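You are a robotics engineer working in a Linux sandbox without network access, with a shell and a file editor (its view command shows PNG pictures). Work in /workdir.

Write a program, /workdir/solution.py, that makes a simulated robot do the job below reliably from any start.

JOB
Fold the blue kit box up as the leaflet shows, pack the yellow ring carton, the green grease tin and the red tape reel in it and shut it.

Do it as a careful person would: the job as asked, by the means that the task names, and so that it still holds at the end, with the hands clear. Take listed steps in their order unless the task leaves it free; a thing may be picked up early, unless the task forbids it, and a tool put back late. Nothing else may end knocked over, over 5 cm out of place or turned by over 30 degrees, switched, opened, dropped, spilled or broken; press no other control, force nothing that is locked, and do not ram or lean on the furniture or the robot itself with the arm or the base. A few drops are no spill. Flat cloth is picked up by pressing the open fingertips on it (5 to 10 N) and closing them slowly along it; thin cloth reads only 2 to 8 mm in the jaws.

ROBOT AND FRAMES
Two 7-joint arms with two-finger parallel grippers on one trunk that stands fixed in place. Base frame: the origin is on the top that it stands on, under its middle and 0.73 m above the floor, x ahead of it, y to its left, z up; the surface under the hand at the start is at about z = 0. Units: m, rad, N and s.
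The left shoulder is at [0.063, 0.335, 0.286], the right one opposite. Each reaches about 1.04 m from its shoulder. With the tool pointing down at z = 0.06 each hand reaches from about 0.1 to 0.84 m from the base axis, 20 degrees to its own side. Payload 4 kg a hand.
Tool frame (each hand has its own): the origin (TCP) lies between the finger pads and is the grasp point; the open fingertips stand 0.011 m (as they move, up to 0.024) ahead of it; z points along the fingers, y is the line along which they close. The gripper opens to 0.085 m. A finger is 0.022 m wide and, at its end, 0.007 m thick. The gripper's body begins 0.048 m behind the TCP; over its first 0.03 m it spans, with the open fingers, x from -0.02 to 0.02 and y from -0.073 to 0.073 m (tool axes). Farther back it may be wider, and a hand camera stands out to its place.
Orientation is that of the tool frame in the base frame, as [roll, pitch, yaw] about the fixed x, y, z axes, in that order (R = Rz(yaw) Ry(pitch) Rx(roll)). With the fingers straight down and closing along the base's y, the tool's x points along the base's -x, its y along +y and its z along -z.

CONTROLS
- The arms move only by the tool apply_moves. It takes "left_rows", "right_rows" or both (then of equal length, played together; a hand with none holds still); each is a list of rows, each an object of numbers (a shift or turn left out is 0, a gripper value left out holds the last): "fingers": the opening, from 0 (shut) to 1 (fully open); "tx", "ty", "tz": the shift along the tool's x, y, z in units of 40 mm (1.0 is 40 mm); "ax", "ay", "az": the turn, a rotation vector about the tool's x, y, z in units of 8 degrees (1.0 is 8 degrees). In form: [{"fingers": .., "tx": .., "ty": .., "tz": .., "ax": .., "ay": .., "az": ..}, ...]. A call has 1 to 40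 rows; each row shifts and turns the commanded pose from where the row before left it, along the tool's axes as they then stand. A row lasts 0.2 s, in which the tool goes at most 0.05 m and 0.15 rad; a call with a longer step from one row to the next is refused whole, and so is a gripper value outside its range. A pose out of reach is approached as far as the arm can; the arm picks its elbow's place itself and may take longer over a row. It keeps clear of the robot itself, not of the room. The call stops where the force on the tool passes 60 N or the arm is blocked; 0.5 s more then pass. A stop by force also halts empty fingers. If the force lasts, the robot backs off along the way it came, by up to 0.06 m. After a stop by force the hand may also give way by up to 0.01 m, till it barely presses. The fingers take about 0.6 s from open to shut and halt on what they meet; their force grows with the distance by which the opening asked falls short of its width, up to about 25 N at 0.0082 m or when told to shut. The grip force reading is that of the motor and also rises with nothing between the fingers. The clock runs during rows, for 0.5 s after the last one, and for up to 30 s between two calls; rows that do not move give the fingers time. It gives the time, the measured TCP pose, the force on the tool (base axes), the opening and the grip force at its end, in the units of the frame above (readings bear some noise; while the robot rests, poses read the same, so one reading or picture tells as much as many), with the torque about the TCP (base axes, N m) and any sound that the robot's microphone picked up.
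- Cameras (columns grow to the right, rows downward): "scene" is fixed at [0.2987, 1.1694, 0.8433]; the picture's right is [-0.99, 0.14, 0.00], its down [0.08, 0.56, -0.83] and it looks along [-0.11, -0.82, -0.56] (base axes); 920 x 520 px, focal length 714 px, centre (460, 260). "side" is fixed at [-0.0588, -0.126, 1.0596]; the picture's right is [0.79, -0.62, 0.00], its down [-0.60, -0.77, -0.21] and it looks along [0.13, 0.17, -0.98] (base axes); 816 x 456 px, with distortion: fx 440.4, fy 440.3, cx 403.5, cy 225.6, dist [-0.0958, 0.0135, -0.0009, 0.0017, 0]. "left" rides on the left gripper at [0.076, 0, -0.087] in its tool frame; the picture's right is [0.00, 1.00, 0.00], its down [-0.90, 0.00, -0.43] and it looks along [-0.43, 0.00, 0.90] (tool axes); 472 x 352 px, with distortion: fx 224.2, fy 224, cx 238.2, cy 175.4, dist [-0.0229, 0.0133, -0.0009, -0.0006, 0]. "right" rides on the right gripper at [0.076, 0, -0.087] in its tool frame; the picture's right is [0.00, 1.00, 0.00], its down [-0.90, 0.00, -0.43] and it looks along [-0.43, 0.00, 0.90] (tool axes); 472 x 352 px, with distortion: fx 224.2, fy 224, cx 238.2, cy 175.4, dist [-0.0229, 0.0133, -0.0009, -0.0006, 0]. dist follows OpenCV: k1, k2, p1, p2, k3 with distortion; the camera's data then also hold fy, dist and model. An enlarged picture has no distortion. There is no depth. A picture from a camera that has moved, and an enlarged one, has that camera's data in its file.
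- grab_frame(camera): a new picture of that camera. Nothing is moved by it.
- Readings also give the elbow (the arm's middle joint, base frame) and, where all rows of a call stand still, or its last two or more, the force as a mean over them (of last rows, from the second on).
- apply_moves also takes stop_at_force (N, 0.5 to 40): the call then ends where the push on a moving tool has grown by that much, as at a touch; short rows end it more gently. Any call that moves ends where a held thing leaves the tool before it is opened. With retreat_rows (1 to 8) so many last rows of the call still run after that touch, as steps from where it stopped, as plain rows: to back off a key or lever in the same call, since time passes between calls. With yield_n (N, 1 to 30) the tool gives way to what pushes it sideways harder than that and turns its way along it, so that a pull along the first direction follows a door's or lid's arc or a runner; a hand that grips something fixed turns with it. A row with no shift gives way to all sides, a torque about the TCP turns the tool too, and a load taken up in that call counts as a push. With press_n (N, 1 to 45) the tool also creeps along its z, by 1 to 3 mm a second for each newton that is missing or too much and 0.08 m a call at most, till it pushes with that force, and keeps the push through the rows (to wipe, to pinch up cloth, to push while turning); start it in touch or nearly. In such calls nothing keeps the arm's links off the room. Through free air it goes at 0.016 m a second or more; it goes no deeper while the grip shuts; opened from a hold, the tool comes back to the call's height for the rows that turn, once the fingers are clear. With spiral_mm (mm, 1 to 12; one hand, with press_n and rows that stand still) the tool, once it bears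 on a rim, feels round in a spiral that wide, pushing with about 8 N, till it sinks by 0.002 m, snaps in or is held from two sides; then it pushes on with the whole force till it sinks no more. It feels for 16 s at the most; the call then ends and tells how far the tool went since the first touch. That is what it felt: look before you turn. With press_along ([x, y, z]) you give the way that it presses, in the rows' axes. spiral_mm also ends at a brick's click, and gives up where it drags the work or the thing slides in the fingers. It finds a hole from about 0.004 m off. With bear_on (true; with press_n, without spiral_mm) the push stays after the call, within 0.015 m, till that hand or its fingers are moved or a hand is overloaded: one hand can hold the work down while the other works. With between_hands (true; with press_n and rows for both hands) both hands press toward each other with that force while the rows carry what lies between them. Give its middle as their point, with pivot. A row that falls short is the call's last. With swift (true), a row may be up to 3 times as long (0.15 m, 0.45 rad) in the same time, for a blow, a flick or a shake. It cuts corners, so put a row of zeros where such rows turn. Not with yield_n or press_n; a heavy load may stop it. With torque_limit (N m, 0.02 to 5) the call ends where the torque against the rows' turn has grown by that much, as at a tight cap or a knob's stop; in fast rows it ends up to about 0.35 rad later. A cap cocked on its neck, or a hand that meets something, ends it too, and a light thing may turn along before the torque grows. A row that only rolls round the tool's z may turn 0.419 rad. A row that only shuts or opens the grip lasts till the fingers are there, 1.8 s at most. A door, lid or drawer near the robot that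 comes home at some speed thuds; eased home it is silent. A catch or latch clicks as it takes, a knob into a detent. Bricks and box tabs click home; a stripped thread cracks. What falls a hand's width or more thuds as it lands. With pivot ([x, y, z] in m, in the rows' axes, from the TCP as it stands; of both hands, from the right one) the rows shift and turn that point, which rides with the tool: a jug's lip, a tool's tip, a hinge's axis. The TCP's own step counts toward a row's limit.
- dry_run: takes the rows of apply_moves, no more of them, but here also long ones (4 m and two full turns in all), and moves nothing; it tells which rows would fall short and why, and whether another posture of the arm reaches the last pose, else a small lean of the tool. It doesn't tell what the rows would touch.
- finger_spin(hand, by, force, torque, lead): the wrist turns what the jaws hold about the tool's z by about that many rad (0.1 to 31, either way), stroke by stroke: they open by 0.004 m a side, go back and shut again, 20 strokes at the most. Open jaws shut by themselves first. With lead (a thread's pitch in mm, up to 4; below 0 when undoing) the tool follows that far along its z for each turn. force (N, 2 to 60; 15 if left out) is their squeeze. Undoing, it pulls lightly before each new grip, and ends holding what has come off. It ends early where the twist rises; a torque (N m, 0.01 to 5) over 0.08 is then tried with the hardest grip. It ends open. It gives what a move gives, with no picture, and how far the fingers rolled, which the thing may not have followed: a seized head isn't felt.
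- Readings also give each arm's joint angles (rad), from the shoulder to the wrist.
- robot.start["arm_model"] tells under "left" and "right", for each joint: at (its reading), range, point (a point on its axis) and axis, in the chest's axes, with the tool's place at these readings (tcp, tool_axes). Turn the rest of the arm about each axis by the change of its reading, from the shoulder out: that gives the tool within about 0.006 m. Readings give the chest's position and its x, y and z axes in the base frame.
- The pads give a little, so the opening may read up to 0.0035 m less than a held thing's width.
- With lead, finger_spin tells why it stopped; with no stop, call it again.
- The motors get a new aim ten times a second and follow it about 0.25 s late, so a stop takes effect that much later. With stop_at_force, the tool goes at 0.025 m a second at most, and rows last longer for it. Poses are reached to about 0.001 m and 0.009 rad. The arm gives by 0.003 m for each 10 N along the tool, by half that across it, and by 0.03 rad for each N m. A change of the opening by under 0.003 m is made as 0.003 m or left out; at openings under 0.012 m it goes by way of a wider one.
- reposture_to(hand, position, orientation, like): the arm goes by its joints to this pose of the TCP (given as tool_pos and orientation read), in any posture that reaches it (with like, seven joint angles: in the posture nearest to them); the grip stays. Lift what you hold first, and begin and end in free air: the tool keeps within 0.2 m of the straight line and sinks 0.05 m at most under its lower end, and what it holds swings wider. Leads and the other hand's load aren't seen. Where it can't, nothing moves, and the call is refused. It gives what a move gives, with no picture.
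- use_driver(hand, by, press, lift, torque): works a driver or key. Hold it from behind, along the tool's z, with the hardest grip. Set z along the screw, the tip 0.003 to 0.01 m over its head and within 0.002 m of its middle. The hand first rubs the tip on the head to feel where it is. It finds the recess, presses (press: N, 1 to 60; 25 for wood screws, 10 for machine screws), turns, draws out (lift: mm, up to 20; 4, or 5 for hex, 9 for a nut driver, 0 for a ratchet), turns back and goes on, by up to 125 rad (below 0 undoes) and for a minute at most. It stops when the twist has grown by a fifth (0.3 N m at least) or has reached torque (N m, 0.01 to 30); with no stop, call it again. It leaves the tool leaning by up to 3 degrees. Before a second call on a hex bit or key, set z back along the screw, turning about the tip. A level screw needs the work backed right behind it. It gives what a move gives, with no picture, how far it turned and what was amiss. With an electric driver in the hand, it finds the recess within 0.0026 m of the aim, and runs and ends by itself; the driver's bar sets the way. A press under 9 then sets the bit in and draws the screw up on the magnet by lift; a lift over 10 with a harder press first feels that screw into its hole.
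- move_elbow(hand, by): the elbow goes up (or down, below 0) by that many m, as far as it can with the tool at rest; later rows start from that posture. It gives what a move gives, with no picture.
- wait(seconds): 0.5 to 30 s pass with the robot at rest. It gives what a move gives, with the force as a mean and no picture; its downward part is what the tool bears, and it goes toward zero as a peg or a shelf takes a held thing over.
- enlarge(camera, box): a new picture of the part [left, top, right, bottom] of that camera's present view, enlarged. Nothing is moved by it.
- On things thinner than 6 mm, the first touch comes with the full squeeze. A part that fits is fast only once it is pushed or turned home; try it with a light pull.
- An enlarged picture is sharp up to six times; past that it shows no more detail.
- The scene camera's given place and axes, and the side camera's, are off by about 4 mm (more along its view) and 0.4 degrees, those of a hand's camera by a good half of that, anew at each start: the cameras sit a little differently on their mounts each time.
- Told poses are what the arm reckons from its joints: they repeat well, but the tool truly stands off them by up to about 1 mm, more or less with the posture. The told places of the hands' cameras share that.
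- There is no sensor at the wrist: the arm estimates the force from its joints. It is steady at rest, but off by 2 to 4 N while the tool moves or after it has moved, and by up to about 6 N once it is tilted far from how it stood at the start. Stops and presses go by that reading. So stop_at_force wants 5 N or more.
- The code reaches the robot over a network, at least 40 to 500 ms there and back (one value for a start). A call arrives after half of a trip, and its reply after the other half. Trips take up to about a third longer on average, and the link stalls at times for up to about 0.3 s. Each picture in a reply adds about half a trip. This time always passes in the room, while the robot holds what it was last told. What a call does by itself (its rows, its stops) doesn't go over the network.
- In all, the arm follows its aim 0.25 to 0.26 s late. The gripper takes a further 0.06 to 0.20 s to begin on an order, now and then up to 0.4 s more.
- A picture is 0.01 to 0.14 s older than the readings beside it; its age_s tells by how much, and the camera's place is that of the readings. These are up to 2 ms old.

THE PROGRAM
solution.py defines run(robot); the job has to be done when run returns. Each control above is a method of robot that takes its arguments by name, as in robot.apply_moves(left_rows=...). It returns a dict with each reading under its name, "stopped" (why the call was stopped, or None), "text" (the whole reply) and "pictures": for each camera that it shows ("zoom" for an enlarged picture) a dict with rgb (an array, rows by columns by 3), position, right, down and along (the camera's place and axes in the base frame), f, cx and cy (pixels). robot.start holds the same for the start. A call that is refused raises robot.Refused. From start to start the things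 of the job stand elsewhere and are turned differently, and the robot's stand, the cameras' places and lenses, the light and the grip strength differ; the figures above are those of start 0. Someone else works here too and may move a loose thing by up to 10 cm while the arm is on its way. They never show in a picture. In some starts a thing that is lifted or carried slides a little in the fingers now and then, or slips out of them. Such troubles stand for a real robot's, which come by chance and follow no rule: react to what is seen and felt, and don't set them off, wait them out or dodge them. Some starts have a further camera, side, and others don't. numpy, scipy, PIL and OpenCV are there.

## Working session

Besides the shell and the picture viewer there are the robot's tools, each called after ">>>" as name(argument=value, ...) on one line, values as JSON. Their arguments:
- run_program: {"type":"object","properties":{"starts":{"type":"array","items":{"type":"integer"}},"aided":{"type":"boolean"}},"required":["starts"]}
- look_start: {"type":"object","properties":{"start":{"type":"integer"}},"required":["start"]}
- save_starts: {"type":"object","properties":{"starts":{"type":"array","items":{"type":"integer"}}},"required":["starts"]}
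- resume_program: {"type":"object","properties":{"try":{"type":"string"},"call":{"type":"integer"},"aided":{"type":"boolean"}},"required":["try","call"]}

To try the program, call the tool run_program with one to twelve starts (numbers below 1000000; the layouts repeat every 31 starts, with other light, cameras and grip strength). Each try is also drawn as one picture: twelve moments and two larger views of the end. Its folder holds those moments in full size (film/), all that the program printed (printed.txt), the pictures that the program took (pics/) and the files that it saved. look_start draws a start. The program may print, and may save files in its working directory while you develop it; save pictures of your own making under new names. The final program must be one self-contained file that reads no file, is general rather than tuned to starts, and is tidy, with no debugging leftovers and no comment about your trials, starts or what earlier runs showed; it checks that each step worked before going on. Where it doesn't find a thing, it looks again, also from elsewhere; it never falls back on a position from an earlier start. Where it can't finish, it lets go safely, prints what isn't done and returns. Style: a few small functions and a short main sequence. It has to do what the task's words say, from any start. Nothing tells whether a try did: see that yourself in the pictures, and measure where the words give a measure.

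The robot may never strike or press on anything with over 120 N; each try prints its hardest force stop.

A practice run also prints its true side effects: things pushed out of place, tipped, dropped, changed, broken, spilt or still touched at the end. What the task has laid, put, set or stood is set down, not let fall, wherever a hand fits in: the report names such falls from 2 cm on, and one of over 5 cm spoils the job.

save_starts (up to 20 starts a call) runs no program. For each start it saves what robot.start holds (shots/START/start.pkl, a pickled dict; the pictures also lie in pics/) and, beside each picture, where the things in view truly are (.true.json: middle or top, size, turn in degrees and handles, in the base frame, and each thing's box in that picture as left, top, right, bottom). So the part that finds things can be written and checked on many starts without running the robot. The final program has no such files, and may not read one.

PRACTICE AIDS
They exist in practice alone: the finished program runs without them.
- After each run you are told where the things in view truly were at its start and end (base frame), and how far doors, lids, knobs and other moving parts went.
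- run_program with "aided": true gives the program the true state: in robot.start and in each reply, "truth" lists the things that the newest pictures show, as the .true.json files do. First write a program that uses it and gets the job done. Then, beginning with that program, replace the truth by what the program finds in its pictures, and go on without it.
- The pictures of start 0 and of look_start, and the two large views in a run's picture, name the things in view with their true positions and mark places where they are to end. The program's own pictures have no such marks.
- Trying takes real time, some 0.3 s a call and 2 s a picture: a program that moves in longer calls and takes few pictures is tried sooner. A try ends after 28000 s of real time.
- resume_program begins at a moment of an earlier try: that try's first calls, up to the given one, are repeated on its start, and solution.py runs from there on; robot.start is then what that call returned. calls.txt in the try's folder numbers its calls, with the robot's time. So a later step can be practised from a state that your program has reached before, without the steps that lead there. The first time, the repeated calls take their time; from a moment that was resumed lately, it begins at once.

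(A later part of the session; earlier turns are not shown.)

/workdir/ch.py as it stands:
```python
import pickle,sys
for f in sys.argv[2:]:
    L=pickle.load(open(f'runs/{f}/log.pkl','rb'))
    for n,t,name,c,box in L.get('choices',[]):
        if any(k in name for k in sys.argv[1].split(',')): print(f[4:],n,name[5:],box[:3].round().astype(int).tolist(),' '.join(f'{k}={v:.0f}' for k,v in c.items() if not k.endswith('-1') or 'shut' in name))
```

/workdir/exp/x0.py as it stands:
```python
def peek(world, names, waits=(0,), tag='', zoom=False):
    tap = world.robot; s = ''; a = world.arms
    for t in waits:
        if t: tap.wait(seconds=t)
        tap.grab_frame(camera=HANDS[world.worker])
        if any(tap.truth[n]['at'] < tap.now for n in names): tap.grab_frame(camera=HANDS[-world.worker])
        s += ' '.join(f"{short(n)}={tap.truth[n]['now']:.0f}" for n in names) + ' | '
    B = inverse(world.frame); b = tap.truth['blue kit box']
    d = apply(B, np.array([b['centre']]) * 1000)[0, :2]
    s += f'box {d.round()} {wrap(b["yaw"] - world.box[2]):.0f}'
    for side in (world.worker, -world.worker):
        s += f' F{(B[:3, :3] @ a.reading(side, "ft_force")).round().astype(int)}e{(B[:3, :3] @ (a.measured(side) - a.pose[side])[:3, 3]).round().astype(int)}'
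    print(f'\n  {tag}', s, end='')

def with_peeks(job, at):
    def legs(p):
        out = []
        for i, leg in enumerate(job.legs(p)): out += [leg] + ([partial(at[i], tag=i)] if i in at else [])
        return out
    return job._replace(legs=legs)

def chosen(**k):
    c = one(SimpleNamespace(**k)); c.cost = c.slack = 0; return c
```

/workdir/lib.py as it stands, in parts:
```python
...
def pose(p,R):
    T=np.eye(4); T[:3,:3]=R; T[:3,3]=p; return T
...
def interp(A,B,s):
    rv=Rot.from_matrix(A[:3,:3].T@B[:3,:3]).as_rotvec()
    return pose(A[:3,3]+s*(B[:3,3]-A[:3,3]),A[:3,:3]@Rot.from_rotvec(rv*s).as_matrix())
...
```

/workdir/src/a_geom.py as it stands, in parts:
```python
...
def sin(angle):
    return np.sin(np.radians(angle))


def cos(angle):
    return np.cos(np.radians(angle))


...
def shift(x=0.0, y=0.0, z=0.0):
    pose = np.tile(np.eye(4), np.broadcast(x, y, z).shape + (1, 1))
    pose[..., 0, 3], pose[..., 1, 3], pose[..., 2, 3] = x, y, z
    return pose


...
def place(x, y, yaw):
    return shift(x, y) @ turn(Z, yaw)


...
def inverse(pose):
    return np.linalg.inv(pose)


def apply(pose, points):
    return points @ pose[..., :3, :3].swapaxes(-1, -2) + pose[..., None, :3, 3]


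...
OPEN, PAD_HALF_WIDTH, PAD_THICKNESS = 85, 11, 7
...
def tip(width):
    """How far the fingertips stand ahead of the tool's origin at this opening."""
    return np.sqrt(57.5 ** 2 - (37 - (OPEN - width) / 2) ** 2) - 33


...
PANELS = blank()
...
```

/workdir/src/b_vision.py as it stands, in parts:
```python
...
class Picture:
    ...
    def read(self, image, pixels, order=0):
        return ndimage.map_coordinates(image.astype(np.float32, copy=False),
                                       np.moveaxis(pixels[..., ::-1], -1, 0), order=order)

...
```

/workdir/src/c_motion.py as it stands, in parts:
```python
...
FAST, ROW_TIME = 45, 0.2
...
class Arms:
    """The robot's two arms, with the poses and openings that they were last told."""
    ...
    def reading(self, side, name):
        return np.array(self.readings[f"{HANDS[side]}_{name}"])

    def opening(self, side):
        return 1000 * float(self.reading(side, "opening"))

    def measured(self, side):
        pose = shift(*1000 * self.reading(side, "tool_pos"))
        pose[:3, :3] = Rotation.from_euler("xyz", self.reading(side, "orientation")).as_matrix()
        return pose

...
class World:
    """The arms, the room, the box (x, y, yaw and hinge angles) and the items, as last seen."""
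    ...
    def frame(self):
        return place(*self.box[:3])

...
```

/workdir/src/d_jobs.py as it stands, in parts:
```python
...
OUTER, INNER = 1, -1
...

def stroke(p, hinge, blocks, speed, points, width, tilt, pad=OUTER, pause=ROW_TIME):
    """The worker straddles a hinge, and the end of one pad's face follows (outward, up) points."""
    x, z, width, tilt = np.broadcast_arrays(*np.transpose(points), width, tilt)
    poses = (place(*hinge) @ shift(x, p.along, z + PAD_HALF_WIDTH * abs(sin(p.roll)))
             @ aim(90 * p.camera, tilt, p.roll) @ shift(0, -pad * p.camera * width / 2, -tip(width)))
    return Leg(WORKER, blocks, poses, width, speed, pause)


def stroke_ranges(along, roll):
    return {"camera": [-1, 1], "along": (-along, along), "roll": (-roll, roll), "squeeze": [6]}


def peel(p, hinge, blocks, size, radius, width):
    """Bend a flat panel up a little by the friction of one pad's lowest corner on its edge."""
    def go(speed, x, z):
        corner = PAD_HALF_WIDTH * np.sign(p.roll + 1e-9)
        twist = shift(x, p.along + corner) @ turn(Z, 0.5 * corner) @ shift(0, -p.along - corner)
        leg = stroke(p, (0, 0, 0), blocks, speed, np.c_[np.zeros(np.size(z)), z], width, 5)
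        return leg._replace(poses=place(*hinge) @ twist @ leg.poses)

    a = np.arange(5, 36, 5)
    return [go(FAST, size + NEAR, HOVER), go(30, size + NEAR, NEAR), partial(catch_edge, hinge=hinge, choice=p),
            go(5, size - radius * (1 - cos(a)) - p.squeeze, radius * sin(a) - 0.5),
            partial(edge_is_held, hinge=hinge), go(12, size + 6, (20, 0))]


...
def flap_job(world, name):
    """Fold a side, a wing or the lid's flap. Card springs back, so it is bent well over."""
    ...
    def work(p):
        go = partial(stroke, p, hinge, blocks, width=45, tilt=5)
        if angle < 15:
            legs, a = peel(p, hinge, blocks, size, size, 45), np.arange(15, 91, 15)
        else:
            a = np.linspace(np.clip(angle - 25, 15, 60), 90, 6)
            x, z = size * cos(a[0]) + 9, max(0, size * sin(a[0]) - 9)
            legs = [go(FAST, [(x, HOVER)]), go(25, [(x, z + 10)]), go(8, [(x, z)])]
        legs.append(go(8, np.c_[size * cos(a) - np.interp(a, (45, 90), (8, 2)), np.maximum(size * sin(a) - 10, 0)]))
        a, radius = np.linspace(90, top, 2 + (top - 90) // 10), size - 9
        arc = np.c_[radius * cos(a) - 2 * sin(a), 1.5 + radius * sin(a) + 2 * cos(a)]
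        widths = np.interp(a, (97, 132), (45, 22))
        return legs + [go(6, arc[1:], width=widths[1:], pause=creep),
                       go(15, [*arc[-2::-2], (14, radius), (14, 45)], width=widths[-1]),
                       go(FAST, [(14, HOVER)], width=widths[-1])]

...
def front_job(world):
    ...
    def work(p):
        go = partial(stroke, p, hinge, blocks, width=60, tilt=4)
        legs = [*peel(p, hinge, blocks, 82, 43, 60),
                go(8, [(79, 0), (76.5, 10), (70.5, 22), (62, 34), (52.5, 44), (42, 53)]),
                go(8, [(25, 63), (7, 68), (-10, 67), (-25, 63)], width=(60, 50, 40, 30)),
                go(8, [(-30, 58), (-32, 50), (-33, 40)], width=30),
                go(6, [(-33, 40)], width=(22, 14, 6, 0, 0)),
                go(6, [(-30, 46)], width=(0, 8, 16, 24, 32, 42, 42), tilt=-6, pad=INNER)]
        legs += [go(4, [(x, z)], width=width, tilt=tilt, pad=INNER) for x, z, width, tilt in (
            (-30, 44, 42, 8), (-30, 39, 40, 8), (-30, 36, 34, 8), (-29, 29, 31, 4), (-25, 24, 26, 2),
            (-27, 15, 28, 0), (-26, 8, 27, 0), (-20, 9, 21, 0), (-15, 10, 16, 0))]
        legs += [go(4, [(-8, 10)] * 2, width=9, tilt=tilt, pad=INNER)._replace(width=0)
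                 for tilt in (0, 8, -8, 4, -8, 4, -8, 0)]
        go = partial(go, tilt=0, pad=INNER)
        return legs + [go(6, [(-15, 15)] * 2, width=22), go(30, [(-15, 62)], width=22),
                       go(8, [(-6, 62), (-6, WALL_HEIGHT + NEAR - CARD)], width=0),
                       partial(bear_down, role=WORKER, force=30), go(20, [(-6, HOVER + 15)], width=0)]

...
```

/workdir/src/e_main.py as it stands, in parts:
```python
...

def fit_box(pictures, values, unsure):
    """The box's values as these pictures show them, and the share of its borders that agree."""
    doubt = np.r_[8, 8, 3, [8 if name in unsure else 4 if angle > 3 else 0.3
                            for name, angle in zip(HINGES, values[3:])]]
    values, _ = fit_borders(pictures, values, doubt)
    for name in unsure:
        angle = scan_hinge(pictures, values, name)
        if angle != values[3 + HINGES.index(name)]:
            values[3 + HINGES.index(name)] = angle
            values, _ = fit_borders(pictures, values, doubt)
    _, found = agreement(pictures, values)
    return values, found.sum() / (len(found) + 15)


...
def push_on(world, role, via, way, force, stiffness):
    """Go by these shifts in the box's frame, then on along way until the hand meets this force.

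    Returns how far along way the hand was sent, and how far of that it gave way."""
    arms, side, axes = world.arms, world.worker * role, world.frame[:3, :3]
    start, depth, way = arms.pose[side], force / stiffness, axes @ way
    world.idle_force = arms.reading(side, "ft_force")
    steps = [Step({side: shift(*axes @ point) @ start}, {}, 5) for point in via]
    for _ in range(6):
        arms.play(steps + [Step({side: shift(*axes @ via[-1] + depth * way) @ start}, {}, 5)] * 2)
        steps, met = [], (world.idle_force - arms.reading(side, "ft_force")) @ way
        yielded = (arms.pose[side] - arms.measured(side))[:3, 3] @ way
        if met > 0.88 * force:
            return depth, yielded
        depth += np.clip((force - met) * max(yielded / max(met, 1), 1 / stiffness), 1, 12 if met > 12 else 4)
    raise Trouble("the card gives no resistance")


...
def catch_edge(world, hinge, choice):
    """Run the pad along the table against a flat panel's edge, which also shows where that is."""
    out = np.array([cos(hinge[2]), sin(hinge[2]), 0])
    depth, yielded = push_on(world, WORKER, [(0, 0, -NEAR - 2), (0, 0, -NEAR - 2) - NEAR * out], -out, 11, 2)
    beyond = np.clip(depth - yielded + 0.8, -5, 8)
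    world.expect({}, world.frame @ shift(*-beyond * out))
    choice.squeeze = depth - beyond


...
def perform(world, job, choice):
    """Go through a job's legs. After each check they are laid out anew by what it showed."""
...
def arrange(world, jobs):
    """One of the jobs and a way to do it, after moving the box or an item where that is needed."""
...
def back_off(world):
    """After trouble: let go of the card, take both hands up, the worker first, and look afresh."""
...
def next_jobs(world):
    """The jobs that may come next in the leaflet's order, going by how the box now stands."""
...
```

```bash
cd /workdir; python3 ch.py "t side,wing,front wall" 066_start4 066_start9 066_start3 | cut -c1-170; python3 - <<'E'
import pickle,numpy as np
np.set_printoptions(precision=0,suppress=True,linewidth=200)
for f in ('066_start3','066_start9'):
    L=pickle.load(open(f'runs/{f}/log.pkl','rb'))
    for k in L['looks']:
        if k['kind']=='box' and k['job'] and 'front wall' in k['job']: print(f,k['true'][:6],k['fresh'][:6])
    print(np.array([d for n,d,m in L['drift']]).max(1))
E
cat > exp/x6.py <<'E'
def verbose():
    G = globals(); play0 = Arms.play; push0 = push_on
    def push(world, role, via, way, force, stiffness):
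        a = world.arms; s = world.worker * role; R = world.frame[:3, :3]
        def play(self, steps, carrying=False):
            try: play0(self, steps, carrying)
            finally: print(f' F{(R.T @ (a.reading(s, "ft_force") - world.idle_force)).round().astype(int)}e{(R.T @ (a.measured(s) - a.pose[s])[:3, 3]).round(1)}', end='')
        Arms.play = play; print('\n  push', role, end='')
        try: return push0(world, role, via, way, force, stiffness)
        finally: Arms.play = play0
    G['push_on'] = push

def split(job, which):
    def legs(p):
        out = []
        for i, leg in enumerate(job.legs(p)):
            out += [leg._replace(poses=leg.poses[:, k:k + 1], width=np.broadcast_to(leg.width, leg.poses.shape[1])[k]) for k in range(leg.poses.shape[1])] if i in which else [leg]
        return out
    return job._replace(legs=legs)

def logged(folder, n):
    L = pickle.load(open(f'/workdir/runs/{folder}/log.pkl', 'rb'))
    k = [c for c in L['choices'] if c[0] == n][0]; return k[2], chosen(**{a: b for a, b in k[3].items() if a not in ('cost', 'slack')})

def padpeek(name):
    def f(world, tag):
        peek(world, [name], tag=tag); a = world.arms; s = world.worker; o = a.opening(s)
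        P = apply(inverse(world.frame @ place(*PANELS[name].hinge)) @ a.measured(s), np.array([(x, y * o / 2, tip(o)) for x in (-11, 11) for y in (-1, 1)]))
        P = P[P[:, 0] > P[:, 0].mean()]; print(f' pad {P[P[:, 2].argmin()]}', end='')
    return f
E
cat > exp/x7.py <<'E'
def run0(robot):
    world = World(robot); verbose()
    name, c = logged(*WHAT); name = name[9:]; c.frame = world.frame[None, None]
    job = with_peeks(split(flap_job(world, name), (7,)), {i: padpeek(name) for i in (5, 6, 7, 8, 9, 11, 13)})
    try: perform(world, job, c)
    except Trouble as e: print(e)
E
echo "WHAT = '066_start4', 23" > exp/w.py; ./mk2 exp/r1.py exp/x0.py exp/x6.py exp/x7.py exp/w.py
```

```text
start4 23 the left side [207, 164, 149] side=-1 hold_x=45 hold_y=-63 hold_yaw=-90 hold_lean=30 hold_sway=-12 camera=1 along=30 roll=-7 squeeze=6
start4 39 the left side [205, 165, 148] side=1 hold_x=38 hold_y=23 hold_yaw=-32 hold_lean=-24 hold_sway=-1 camera=1 along=30 roll=14 squeeze=6
start4 58 the left side [204, 166, 149] side=-1 hold_x=43 hold_y=-49 hold_yaw=-109 hold_lean=30 hold_sway=-5 camera=1 along=8 roll=-13 squeeze=6
start9 30 the left side [326, -297, -107] side=1 hold_x=45 hold_y=13 hold_yaw=23 hold_lean=22 hold_sway=0 camera=1 along=-8 roll=1 squeeze=6
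start9 48 the right side [325, -301, -107] side=-1 hold_x=-34 hold_y=9 hold_yaw=-18 hold_lean=-25 hold_sway=-7 camera=1 along=14 roll=5 squeeze=6
start9 136 the front wall [343, -229, -127] side=1 hold_x=3 hold_y=70 hold_yaw=22 hold_lean=12 hold_sway=3 camera=1 along=5 roll=-10 squeeze=6
start9 163 the front wall [345, -231, -126] side=1 hold_x=-4 hold_y=69 hold_yaw=22 hold_lean=12 hold_sway=3 camera=1 along=-7 roll=-8 squeeze=6
start9 184 the left lid wing [346, -229, -128] side=-1 hold_x=38 hold_y=206 hold_yaw=93 hold_lean=-29 hold_sway=-0 camera=-1 along=-13 roll=-4 squeeze=6
start9 205 the left lid wing [344, -235, -127] side=-1 hold_x=39 hold_y=206 hold_yaw=90 hold_lean=-29 hold_sway=-0 camera=-1 along=-9 roll=-7 squeeze=6
start9 222 the left lid wing [348, -243, -127] side=-1 hold_x=40 hold_y=193 hold_yaw=95 hold_lean=-30 hold_sway=1 camera=-1 along=1 roll=-3 squeeze=6
start9 240 the right lid wing [350, -253, -127] side=-1 hold_x=-40 hold_y=184 hold_yaw=71 hold_lean=-28 hold_sway=2 camera=1 along=-13 roll=-0 squeeze=6
start9 257 the right lid wing [353, -253, -127] side=-1 hold_x=-40 hold_y=207 hold_yaw=63 hold_lean=-28 hold_sway=2 camera=1 along=4 roll=-0 squeeze=6
start9 274 the right lid wing [353, -256, -127] side=-1 hold_x=-37 hold_y=206 hold_yaw=-136 hold_lean=29 hold_sway=2 camera=1 along=2 roll=-1 squeeze=6
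start3 26 the right side [362, -310, -130] side=-1 hold_x=-45 hold_y=5 hold_yaw=-154 hold_lean=22 hold_sway=1 camera=1 along=8 roll=6 squeeze=6
start3 42 the left side [365, -308, -130] side=1 hold_x=33 hold_y=10 hold_yaw=62 hold_lean=26 hold_sway=-4 camera=-1 along=-5 roll=4 squeeze=6
start3 109 the front wall [365, -311, -131] side=1 hold_x=-4 hold_y=69 hold_yaw=82 hold_lean=19 hold_sway=-0 camera=1 along=-6 roll=-7 squeeze=6
start3 135 the front wall [367, -312, -130] side=1 hold_x=-5 hold_y=65 hold_yaw=41 hold_lean=18 hold_sway=4 camera=1 along=-7 roll=-7 squeeze=6
start3 160 the right lid wing [369, -312, -131] side=-1 hold_x=-40 hold_y=166 hold_yaw=70 hold_lean=-30 hold_sway=1 camera=1 along=-25 roll=-1 squeeze=6
start3 174 the right lid wing [376, -319, -131] side=-1 hold_x=-40 hold_y=158 hold_yaw=71 hold_lean=-30 hold_sway=-0 camera=1 along=-25 roll=-1 squeeze=6
start3 190 the right lid wing [376, -322, -131] side=-1 hold_x=-39 hold_y=168 hold_yaw=-137 hold_lean=30 hold_sway=14 camera=1 along=-25 roll=-1 squeeze=6
066_start3 [ 366. -311. -131.   -0.    0.    0.] [0, 1, 2, 3, 4, 5]
066_start3 [ 368. -312. -130.   -0.   13.   -0.] [0, 1, 2, 3, 4, 5]
066_start3 [ 368. -312. -130.   -0.   13.   -0.] [0, 1, 2, 3, 4, 5]
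066_start3 [ 371. -312. -131.   89.   95.   84.] [0, 1, 2, 3, 4, 5]
[24. 78. 24. 65. 31. 29. 37. 59. 22. 35. 36. 25. 31. 35. 45. 11. 39. 48. 38. 24. 34. 27. 22. 38. 13. 11. 10. 29. 49.]
066_start9 [ 344. -229. -126.    0.    0.   -0.] [0, 1, 2, 3, 4, 5]
066_start9 [ 345. -230. -127.    0.   13.   -2.] [0, 1, 2, 3, 4, 5]
066_start9 [ 345. -230. -127.    0.   13.   -2.] [0, 1, 2, 3, 4, 5]
066_start9 [ 346. -228. -127.   89.   95.   84.] [0, 1, 2, 3, 4, 5]
[13. 48. 54. 54. 36. 61. 31. 66. 12. 24. 35. 39. 29. 20. 17. 20. 50. 19. 43. 51. 61. 10. 22. 52. 50. 34. 38.  6. 38. 35. 38.  7. 21. 18. 15. 24. 34.]
```

>>> resume_program(try="066_start4", call=23, aided=true)

```text
start 4: the program ran to its end; ended at 62 s after 23 calls; force stops 0; side effects: kit box is still touched; picture: runs/067_start4/film.png
truly, at the start (base frame, m): blue kit box middle [0.208, 0.163, 0.002], turned 149.0 degrees; yellow ring carton middle [0.288, 0.408, 0.009], turned -109.0 degrees; blue kit box inside top [0.207, 0.162, 0.003], turned 149.0 degrees; green grease tin middle [0.261, -0.333, 0.009], turned 90.0 degrees; red tape reel middle [0.042, -0.203, 0.009], turned -18.0 degrees; leaflet middle [0.502, 0.205, 0.133], turned -86.0 degrees; blue kit box left front ear middle [0.347, 0.199, 0.002], turned to 0.0 degrees (shut 90.0, open 0.0); blue kit box inner wall middle [0.283, 0.289, 0.002], turned to 0.0 degrees (shut 90.0, open 0.0); blue kit box wall top middle [0.271, 0.27, 0.002], turned to 0.0 degrees (shut 90.0, open 0.0); blue kit box front wall middle [0.26, 0.25, 0.002], turned to -0.0 degrees (shut 90.0, open 0.0); blue kit box left side middle [0.294, 0.111, 0.002], turned to 0.0 degrees (shut 90.0, open 0.0); blue kit box left back ear middle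 [0.242, 0.025, 0.002], turned to 0.0 degrees (shut 90.0, open 0.0); blue kit box left lid wing middle [0.183, -0.055, 0.002], turned to 0.0 degrees (shut 90.0, open 0.0); blue kit box right front ear middle [0.174, 0.303, 0.002], turned to 0.0 degrees (shut 90.0, open 0.0); blue kit box back wall middle [0.155, 0.076, 0.002], turned to -0.0 degrees (shut 90.0, open 0.0); blue kit box right side middle [0.121, 0.215, 0.002], turned to 0.0 degrees (shut 90.0, open 0.0)
truly, at the end (base frame, m): blue kit box middle [0.205, 0.163, 0.002], turned 148.0 degrees; yellow ring carton middle [0.288, 0.408, 0.009], turned -109.0 degrees; blue kit box inside top [0.204, 0.162, 0.003], turned 148.0 degrees; green grease tin middle [0.261, -0.333, 0.009], turned 90.0 degrees; red tape reel middle [0.042, -0.203, 0.009], turned -18.0 degrees; blue kit box front wall middle [0.258, 0.249, 0.002], turned to 0.1 degrees (shut 90.0, open 0.0); blue kit box left side middle [0.29, 0.11, 0.002], turned to -0.0 degrees (shut 90.0, open 0.0); blue kit box wall top middle [0.271, 0.269, 0.002], turned to -0.0 degrees (shut 90.0, open 0.0); blue kit box right front ear middle [0.173, 0.304, 0.002], turned to 0.1 degrees (shut 90.0, open 0.0); blue kit box left front ear middle [0.344, 0.197, 0.002], turned to 0.1 degrees (shut 90.0, open 0.0); blue kit box inner wall middle [0.282, 0.288, 0.002], turned to -0.0 degrees (shut 90.0, open 0.0); blue kit box right side middle [0.119, 0.217, 0.002], turned to 0.1 degrees (shut 90.0, open 0.0); blue kit box left back ear middle [0.237, 0.025, 0.002], turned to -0.0 degrees (shut 90.0, open 0.0); blue kit box back wall middle [0.151, 0.078, 0.002], turned to -0.0 degrees (shut 90.0, open 0.0); blue kit box right back ear middle [0.066, 0.132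, 0.002], turned to 0.0 degrees (shut 90.0, open 0.0); leaflet middle [0.502, 0.205, 0.133], turned -86.0 degrees
truly, parts that move: blue kit box left front ear turns from 90 (shut) to 0 (open) degrees: 0 at the start, 0 to 0.1 on the way, 0.1 at the end; blue kit box inner wall turns from 90 (shut) to 0 (open) degrees: 0 at the start, 0 to 0 on the way, -0 at the end; blue kit box wall top turns from 90 (shut) to 0 (open) degrees: 0 at the start, 0 to 0 on the way, -0 at the end; blue kit box front wall turns from 90 (shut) to 0 (open) degrees: -0 at the start, -0 to 0.1 on the way, 0.1 at the end; blue kit box left side turns from 90 (shut) to 0 (open) degrees: 0 at the start, 0 to 10.7 on the way, -0 at the end; blue kit box left back ear turns from 90 (shut) to 0 (open) degrees: 0 at the start, 0 to 0 on the way, -0 at the end; blue kit box left lid wing turns from 90 (shut) to 0 (open) degrees: 0 at the start, 0 to 0 on the way, 0 at the end; blue kit box right front ear turns from 90 (shut) to 0 (open) degrees: 0 at the start, 0 to 0.1 on the way, 0.1 at the end
[23 37s] left side R0/0
  push -1 F[-1 -1 24]e[-0.6  0.1  6.9] F[-2 -1 33]e[-0.6  0.1 10. ]
  5 ls=0 | box [-1.  1.] -0 F[-1  0  0]e[0 0 0] F[-3 -2 32]e[-1  0 10] pad [48.3 19.1  9.1]
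  push 1 F[-5  1  4]e[-4.6 -0.3  2. ] F[-10   0   3]e[-7.8 -0.5  1.8]
  6 ls=-0 | box [-3.  2.] -0 F[-10   0   3]e[-8 -1  2] F[-3 -2 32]e[-1  0 10] pad [41.  19.7  0.2]
  7 ls=2 | box [-2.  2.] -0 F[-9  1 -2]e[-7  1 -1] F[-3 -2 32]e[ 0  0 10] pad [40.2 18.   1.9]
  8 ls=7 | box [-1.  3.] -1 F[-8  1 -3]e[-7  2 -2] F[-2 -2 32]e[ 0  1 10] pad [39.1 17.2  5.2]
  9 ls=11 | box [-0.  2.] -1 F[-9  2 -4]e[-7  2 -3] F[-2 -2 32]e[ 1  1 10] pad [38.5 16.7  7.4]
  11 ls=-0 | box [-0.  2.] -1 F[-2  0 -1]e[0 0 1] F[-2 -2 32]e[ 1  1 10] pad [28.7 19.1 16.8]
  13 ls=-0 | box [-1.  3.] -1 F[-1 -1 -1]e[0 0 1] F[-2 -3 32]e[ 1  1 10] pad [25.3 19.2 22.7] the edge has slipped off the pad
end 61s cpu 2
```

```bash
cd /workdir; python3 - <<'E'
def sub(f,a,b,n=1):
    s=open(f).read(); assert s.count(a)>=1,(f,a); open(f,'w').write(s.replace(a,b) if n==0 else s.replace(a,b,n))
d='src/d_jobs.py'; e='src/e_main.py'
sub(e,'''        if met > 0.88 * force:
            return depth, yielded
        depth += np.clip((force - met) * max(yielded / max(met, 1), 1 / stiffness), 1, 12 if met > 12 else 4)''','''        if met > 0.9 * force or yielded > MOST_YIELD - 2:
            return depth, yielded
        more = (force - met) * max(yielded / max(met, 1), 1 / stiffness)
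        depth += np.clip(more, 1, MOST_YIELD - yielded if met > 7 else 5)''')
sub(e,'-out, 11, 2)','-out, 16, 2)')
sub(e,'beyond = np.clip(depth - yielded + 0.8, -5, 8)','beyond = np.clip(depth - yielded - 1, -5, 8)')
sub(e,'def fit_box','MOST_YIELD = 24\n\n\ndef fit_box')
sub(d,'pad=OUTER, pause=ROW_TIME):','pad=OUTER, pause=ROW_TIME, inward=0):')
sub(d,'shift(x, p.along, z + PAD_HALF_WIDTH','shift(x - inward, p.along, z + PAD_HALF_WIDTH')
sub(d,'"squeeze": [6]','"squeeze": [9]')
sub(d,'go(5, size - radius * (1 - cos(a)) - p.squeeze,','go(7, size - radius * (1 - cos(a)) - p.squeeze,')
sub(d,'''go(8, np.c_[size * cos(a) - np.interp(a, (45, 90), (8, 2)), np.maximum(size * sin(a) - 10, 0)]))''','''go(8, np.c_[size * cos(a) - 2, np.maximum(size * sin(a) - 10, 0)],
                       inward=0.7 * p.squeeze * np.interp(a, (45, 90), (1, 0))))''')
sub(d,'''(52.5, 44), (42, 53)]),''','''(52.5, 44), (42, 53)],
                   inward=p.squeeze * np.array([0.6, 0.6, 0.5, 0.3, 0.1, 0])),''')
E
cat > exp/x8.py <<'E'
def run0(robot):
    world = World(robot); verbose()
    for _ in range(COUNT):
        try: perform(world, *arrange(world, next_jobs(world)))
        except Trouble as e: print(str(e)[:80]); back_off(world)
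E
echo "COUNT = 4" > exp/w.py; ./mk2 exp/r1.py exp/x0.py exp/x6.py exp/x8.py exp/w.py
```

```text
(no output)
```

>>> resume_program(try="066_start9", call=136, aided=true)

```text
start 9: the program ran to its end; ended at 531 s after 83 calls; force stops 0; side effects: none; picture: runs/068_start9/film.png
truly, at the start (base frame, m): blue kit box middle [0.326, -0.297, 0.002], turned -107.0 degrees; yellow ring carton middle [0.057, -0.175, 0.009], turned -28.0 degrees; blue kit box inside top [0.328, -0.298, 0.003], turned -107.0 degrees; green grease tin middle [0.556, -0.514, 0.009], turned -82.0 degrees; red tape reel middle [0.365, -0.577, 0.009], turned -142.0 degrees; leaflet middle [0.45, -0.027, 0.133], turned -37.0 degrees; blue kit box left side middle [0.355, -0.2, 0.002], turned to 0.0 degrees (shut 90.0, open 0.0); blue kit box left front ear middle [0.257, -0.171, 0.002], turned to 0.0 degrees (shut 90.0, open 0.0); blue kit box left back ear middle [0.451, -0.229, 0.002], turned to 0.0 degrees (shut 90.0, open 0.0); blue kit box right back ear middle [0.394, -0.422, 0.002], turned to 0.0 degrees (shut 90.0, open 0.0); blue kit box right lid wing middle [0.491, -0.442, 0.002], turned to 0.0 degrees (shut 90.0, open 0.0); blue kit box front wall middle [0.229, -0.268, 0.002], turned to -0.0 degrees (shut 90.0, open 0.0); blue kit box wall top middle [0.207, -0.262, 0.002], turned to 0.0 degrees (shut 90.0, open 0.0); blue kit box right side middle [0.297, -0.394, 0.002], turned to 0.0 degrees (shut 90.0, open 0.0); blue kit box left lid wing middle [0.544, -0.266, 0.002], turned to 0.0 degrees (shut 90.0, open 0.0); blue kit box inner wall middle [0.186, -0.255, 0.002], turned to 0.0 degrees (shut 90.0, open 0.0)
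truly, at the end (base frame, m): blue kit box middle [0.345, -0.244, 0.002], turned -126.0 degrees; yellow ring carton middle [0.057, -0.175, 0.009], turned -28.0 degrees; blue kit box inside top [0.346, -0.245, 0.003], turned -126.0 degrees; green grease tin middle [0.556, -0.514, 0.009], turned -82.0 degrees; red tape reel middle [0.365, -0.577, 0.009], turned -142.0 degrees; blue kit box left lid wing middle [0.551, -0.3, 0.016], turned to 93.3 degrees (shut 90.0, open 0.0); blue kit box right lid wing middle [0.461, -0.423, 0.016], turned to 95.3 degrees (shut 90.0, open 0.0); blue kit box lid middle [0.504, -0.36, 0.002], turned to 0.0 degrees (shut 90.0, open 0.0); blue kit box right back ear middle [0.373, -0.338, 0.021], turned to 89.8 degrees (shut 90.0, open 0.0); blue kit box back wall middle [0.426, -0.304, 0.002], turned to -0.0 degrees (shut 90.0, open 0.0); blue kit box lid flap middle [0.578, -0.414, 0.002], turned to 0.2 degrees (shut 90.0, open 0.0); blue kit box left back ear middle [0.443, -0.243, 0.021], turned to 88.2 degrees (shut 90.0, open 0.0); blue kit box right side middle [0.297, -0.309, 0.021], turned to 90.3 degrees (shut 90.0, open 0.0); blue kit box left side middle [0.393, -0.178, 0.021], turned to 90.1 degrees (shut 90.0, open 0.0); blue kit box wall top middle [0.281, -0.197, 0.04], turned to 93.7 degrees (shut 90.0, open 0.0); blue kit box inner wall middle [0.284, -0.2, 0.021], turned to 85.3 degrees (shut 90.0, open 0.0)
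truly, parts that move: blue kit box left side turns from 90 (shut) to 0 (open) degrees: 0 at the start, 0 to 159.4 on the way, 90.1 at the end; blue kit box left front ear turns from 90 (shut) to 0 (open) degrees: 0 at the start, -74.4 to 94.3 on the way, 89.5 at the end; blue kit box left back ear turns from 90 (shut) to 0 (open) degrees: 0 at the start, -74.3 to 88.6 on the way, 88.2 at the end; blue kit box right back ear turns from 90 (shut) to 0 (open) degrees: 0 at the start, -78.9 to 90.1 on the way, 89.8 at the end; blue kit box right lid wing turns from 90 (shut) to 0 (open) degrees: 0 at the start, 0 to 144.4 on the way, 95.3 at the end; blue kit box front wall turns from 90 (shut) to 0 (open) degrees: -0 at the start, -0.1 to 90.9 on the way, 89.3 at the end; blue kit box wall top turns from 90 (shut) to 0 (open) degrees: 0 at the start, 0 to 97.1 on the way, 93.7 at the end; blue kit box right side turns from 90 (shut) to 0 (open) degrees: 0 at the start, 0 to 160.9 on the way, 90.3 at the end
[136 338s] front wall L3/10
  push -1 F[ 4 -4 27]e[-0.1  0.4  9.5] F[ 4 -4 32]e[-0.2  0.5 12. ]
  push 1 F[ 0 -7  7]e[ 1.1 -6.2  1.3] F[  0 -13   6]e[  0.7 -10.7   0.8] F[ -1 -14   6]e[  0.9 -11.9   0.6] F[  0 -16   7]e[  0.7 -12.7   0.3]
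  push 1 F[-2 -4 14]e[0.  1.5 8.8] F[-5 -9 30]e[-0.   1.6 18.1] > fw=89 wt=94 iw=85 mv1 clicks 2
[160 399s] left lid wing R4/12
  push -1 F[-4 -7 10]e[0.6 1.7 9.8] F[ -5 -10  23]e[ 1.8  4.  24.1]
  push 1 F[-6  0  2]e[-3.9  0.8  2.3] F[-10   2   0]e[-6.4  1.4  2. ] F[-12   2   0]e[-8.4  1.2  1.6] F[-13   2  -1]e[-9.5  1.3  1.9] F[-14   2  -1]e[-9.   1.4  2.5] F[-15   3  -1]e[-9.9  1.4  2.5] the edge has slipped off the pad
[180 438s] right lid wing R3/13
  push -1 F[ 0 -4 14]e[ 0.5  1.6 10. ] F[-5 -9 27]e[ 1.3  3.9 23.4]
  push 1 F[11 -1  6]e[6.9 0.9 1.8] F[16 -1  7]e[9.4 1.4 1.6] > rlw=95 mv3 
[198 481s] left lid wing R4/11
  push -1 F[-4 -5 12]e[ 0.4  1.7 10.1] F[ -5 -10  25]e[ 2.1  4.4 23.6]
  push 1 F[-4  1  3]e[-3.7  0.3  2. ] F[-7  2  2]e[-6.4  1.   2. ] F[-12   3   0]e[-8.1  1.4  1.6] F[-13   2   0]e[-9.3  1.4  1.7] F[-14   3   0]e[-9.8  1.3  1.8] F[-15   3   0]e[-10.4   1.3   1.9] > llw=93 mv1 
end 530s cpu 21
```

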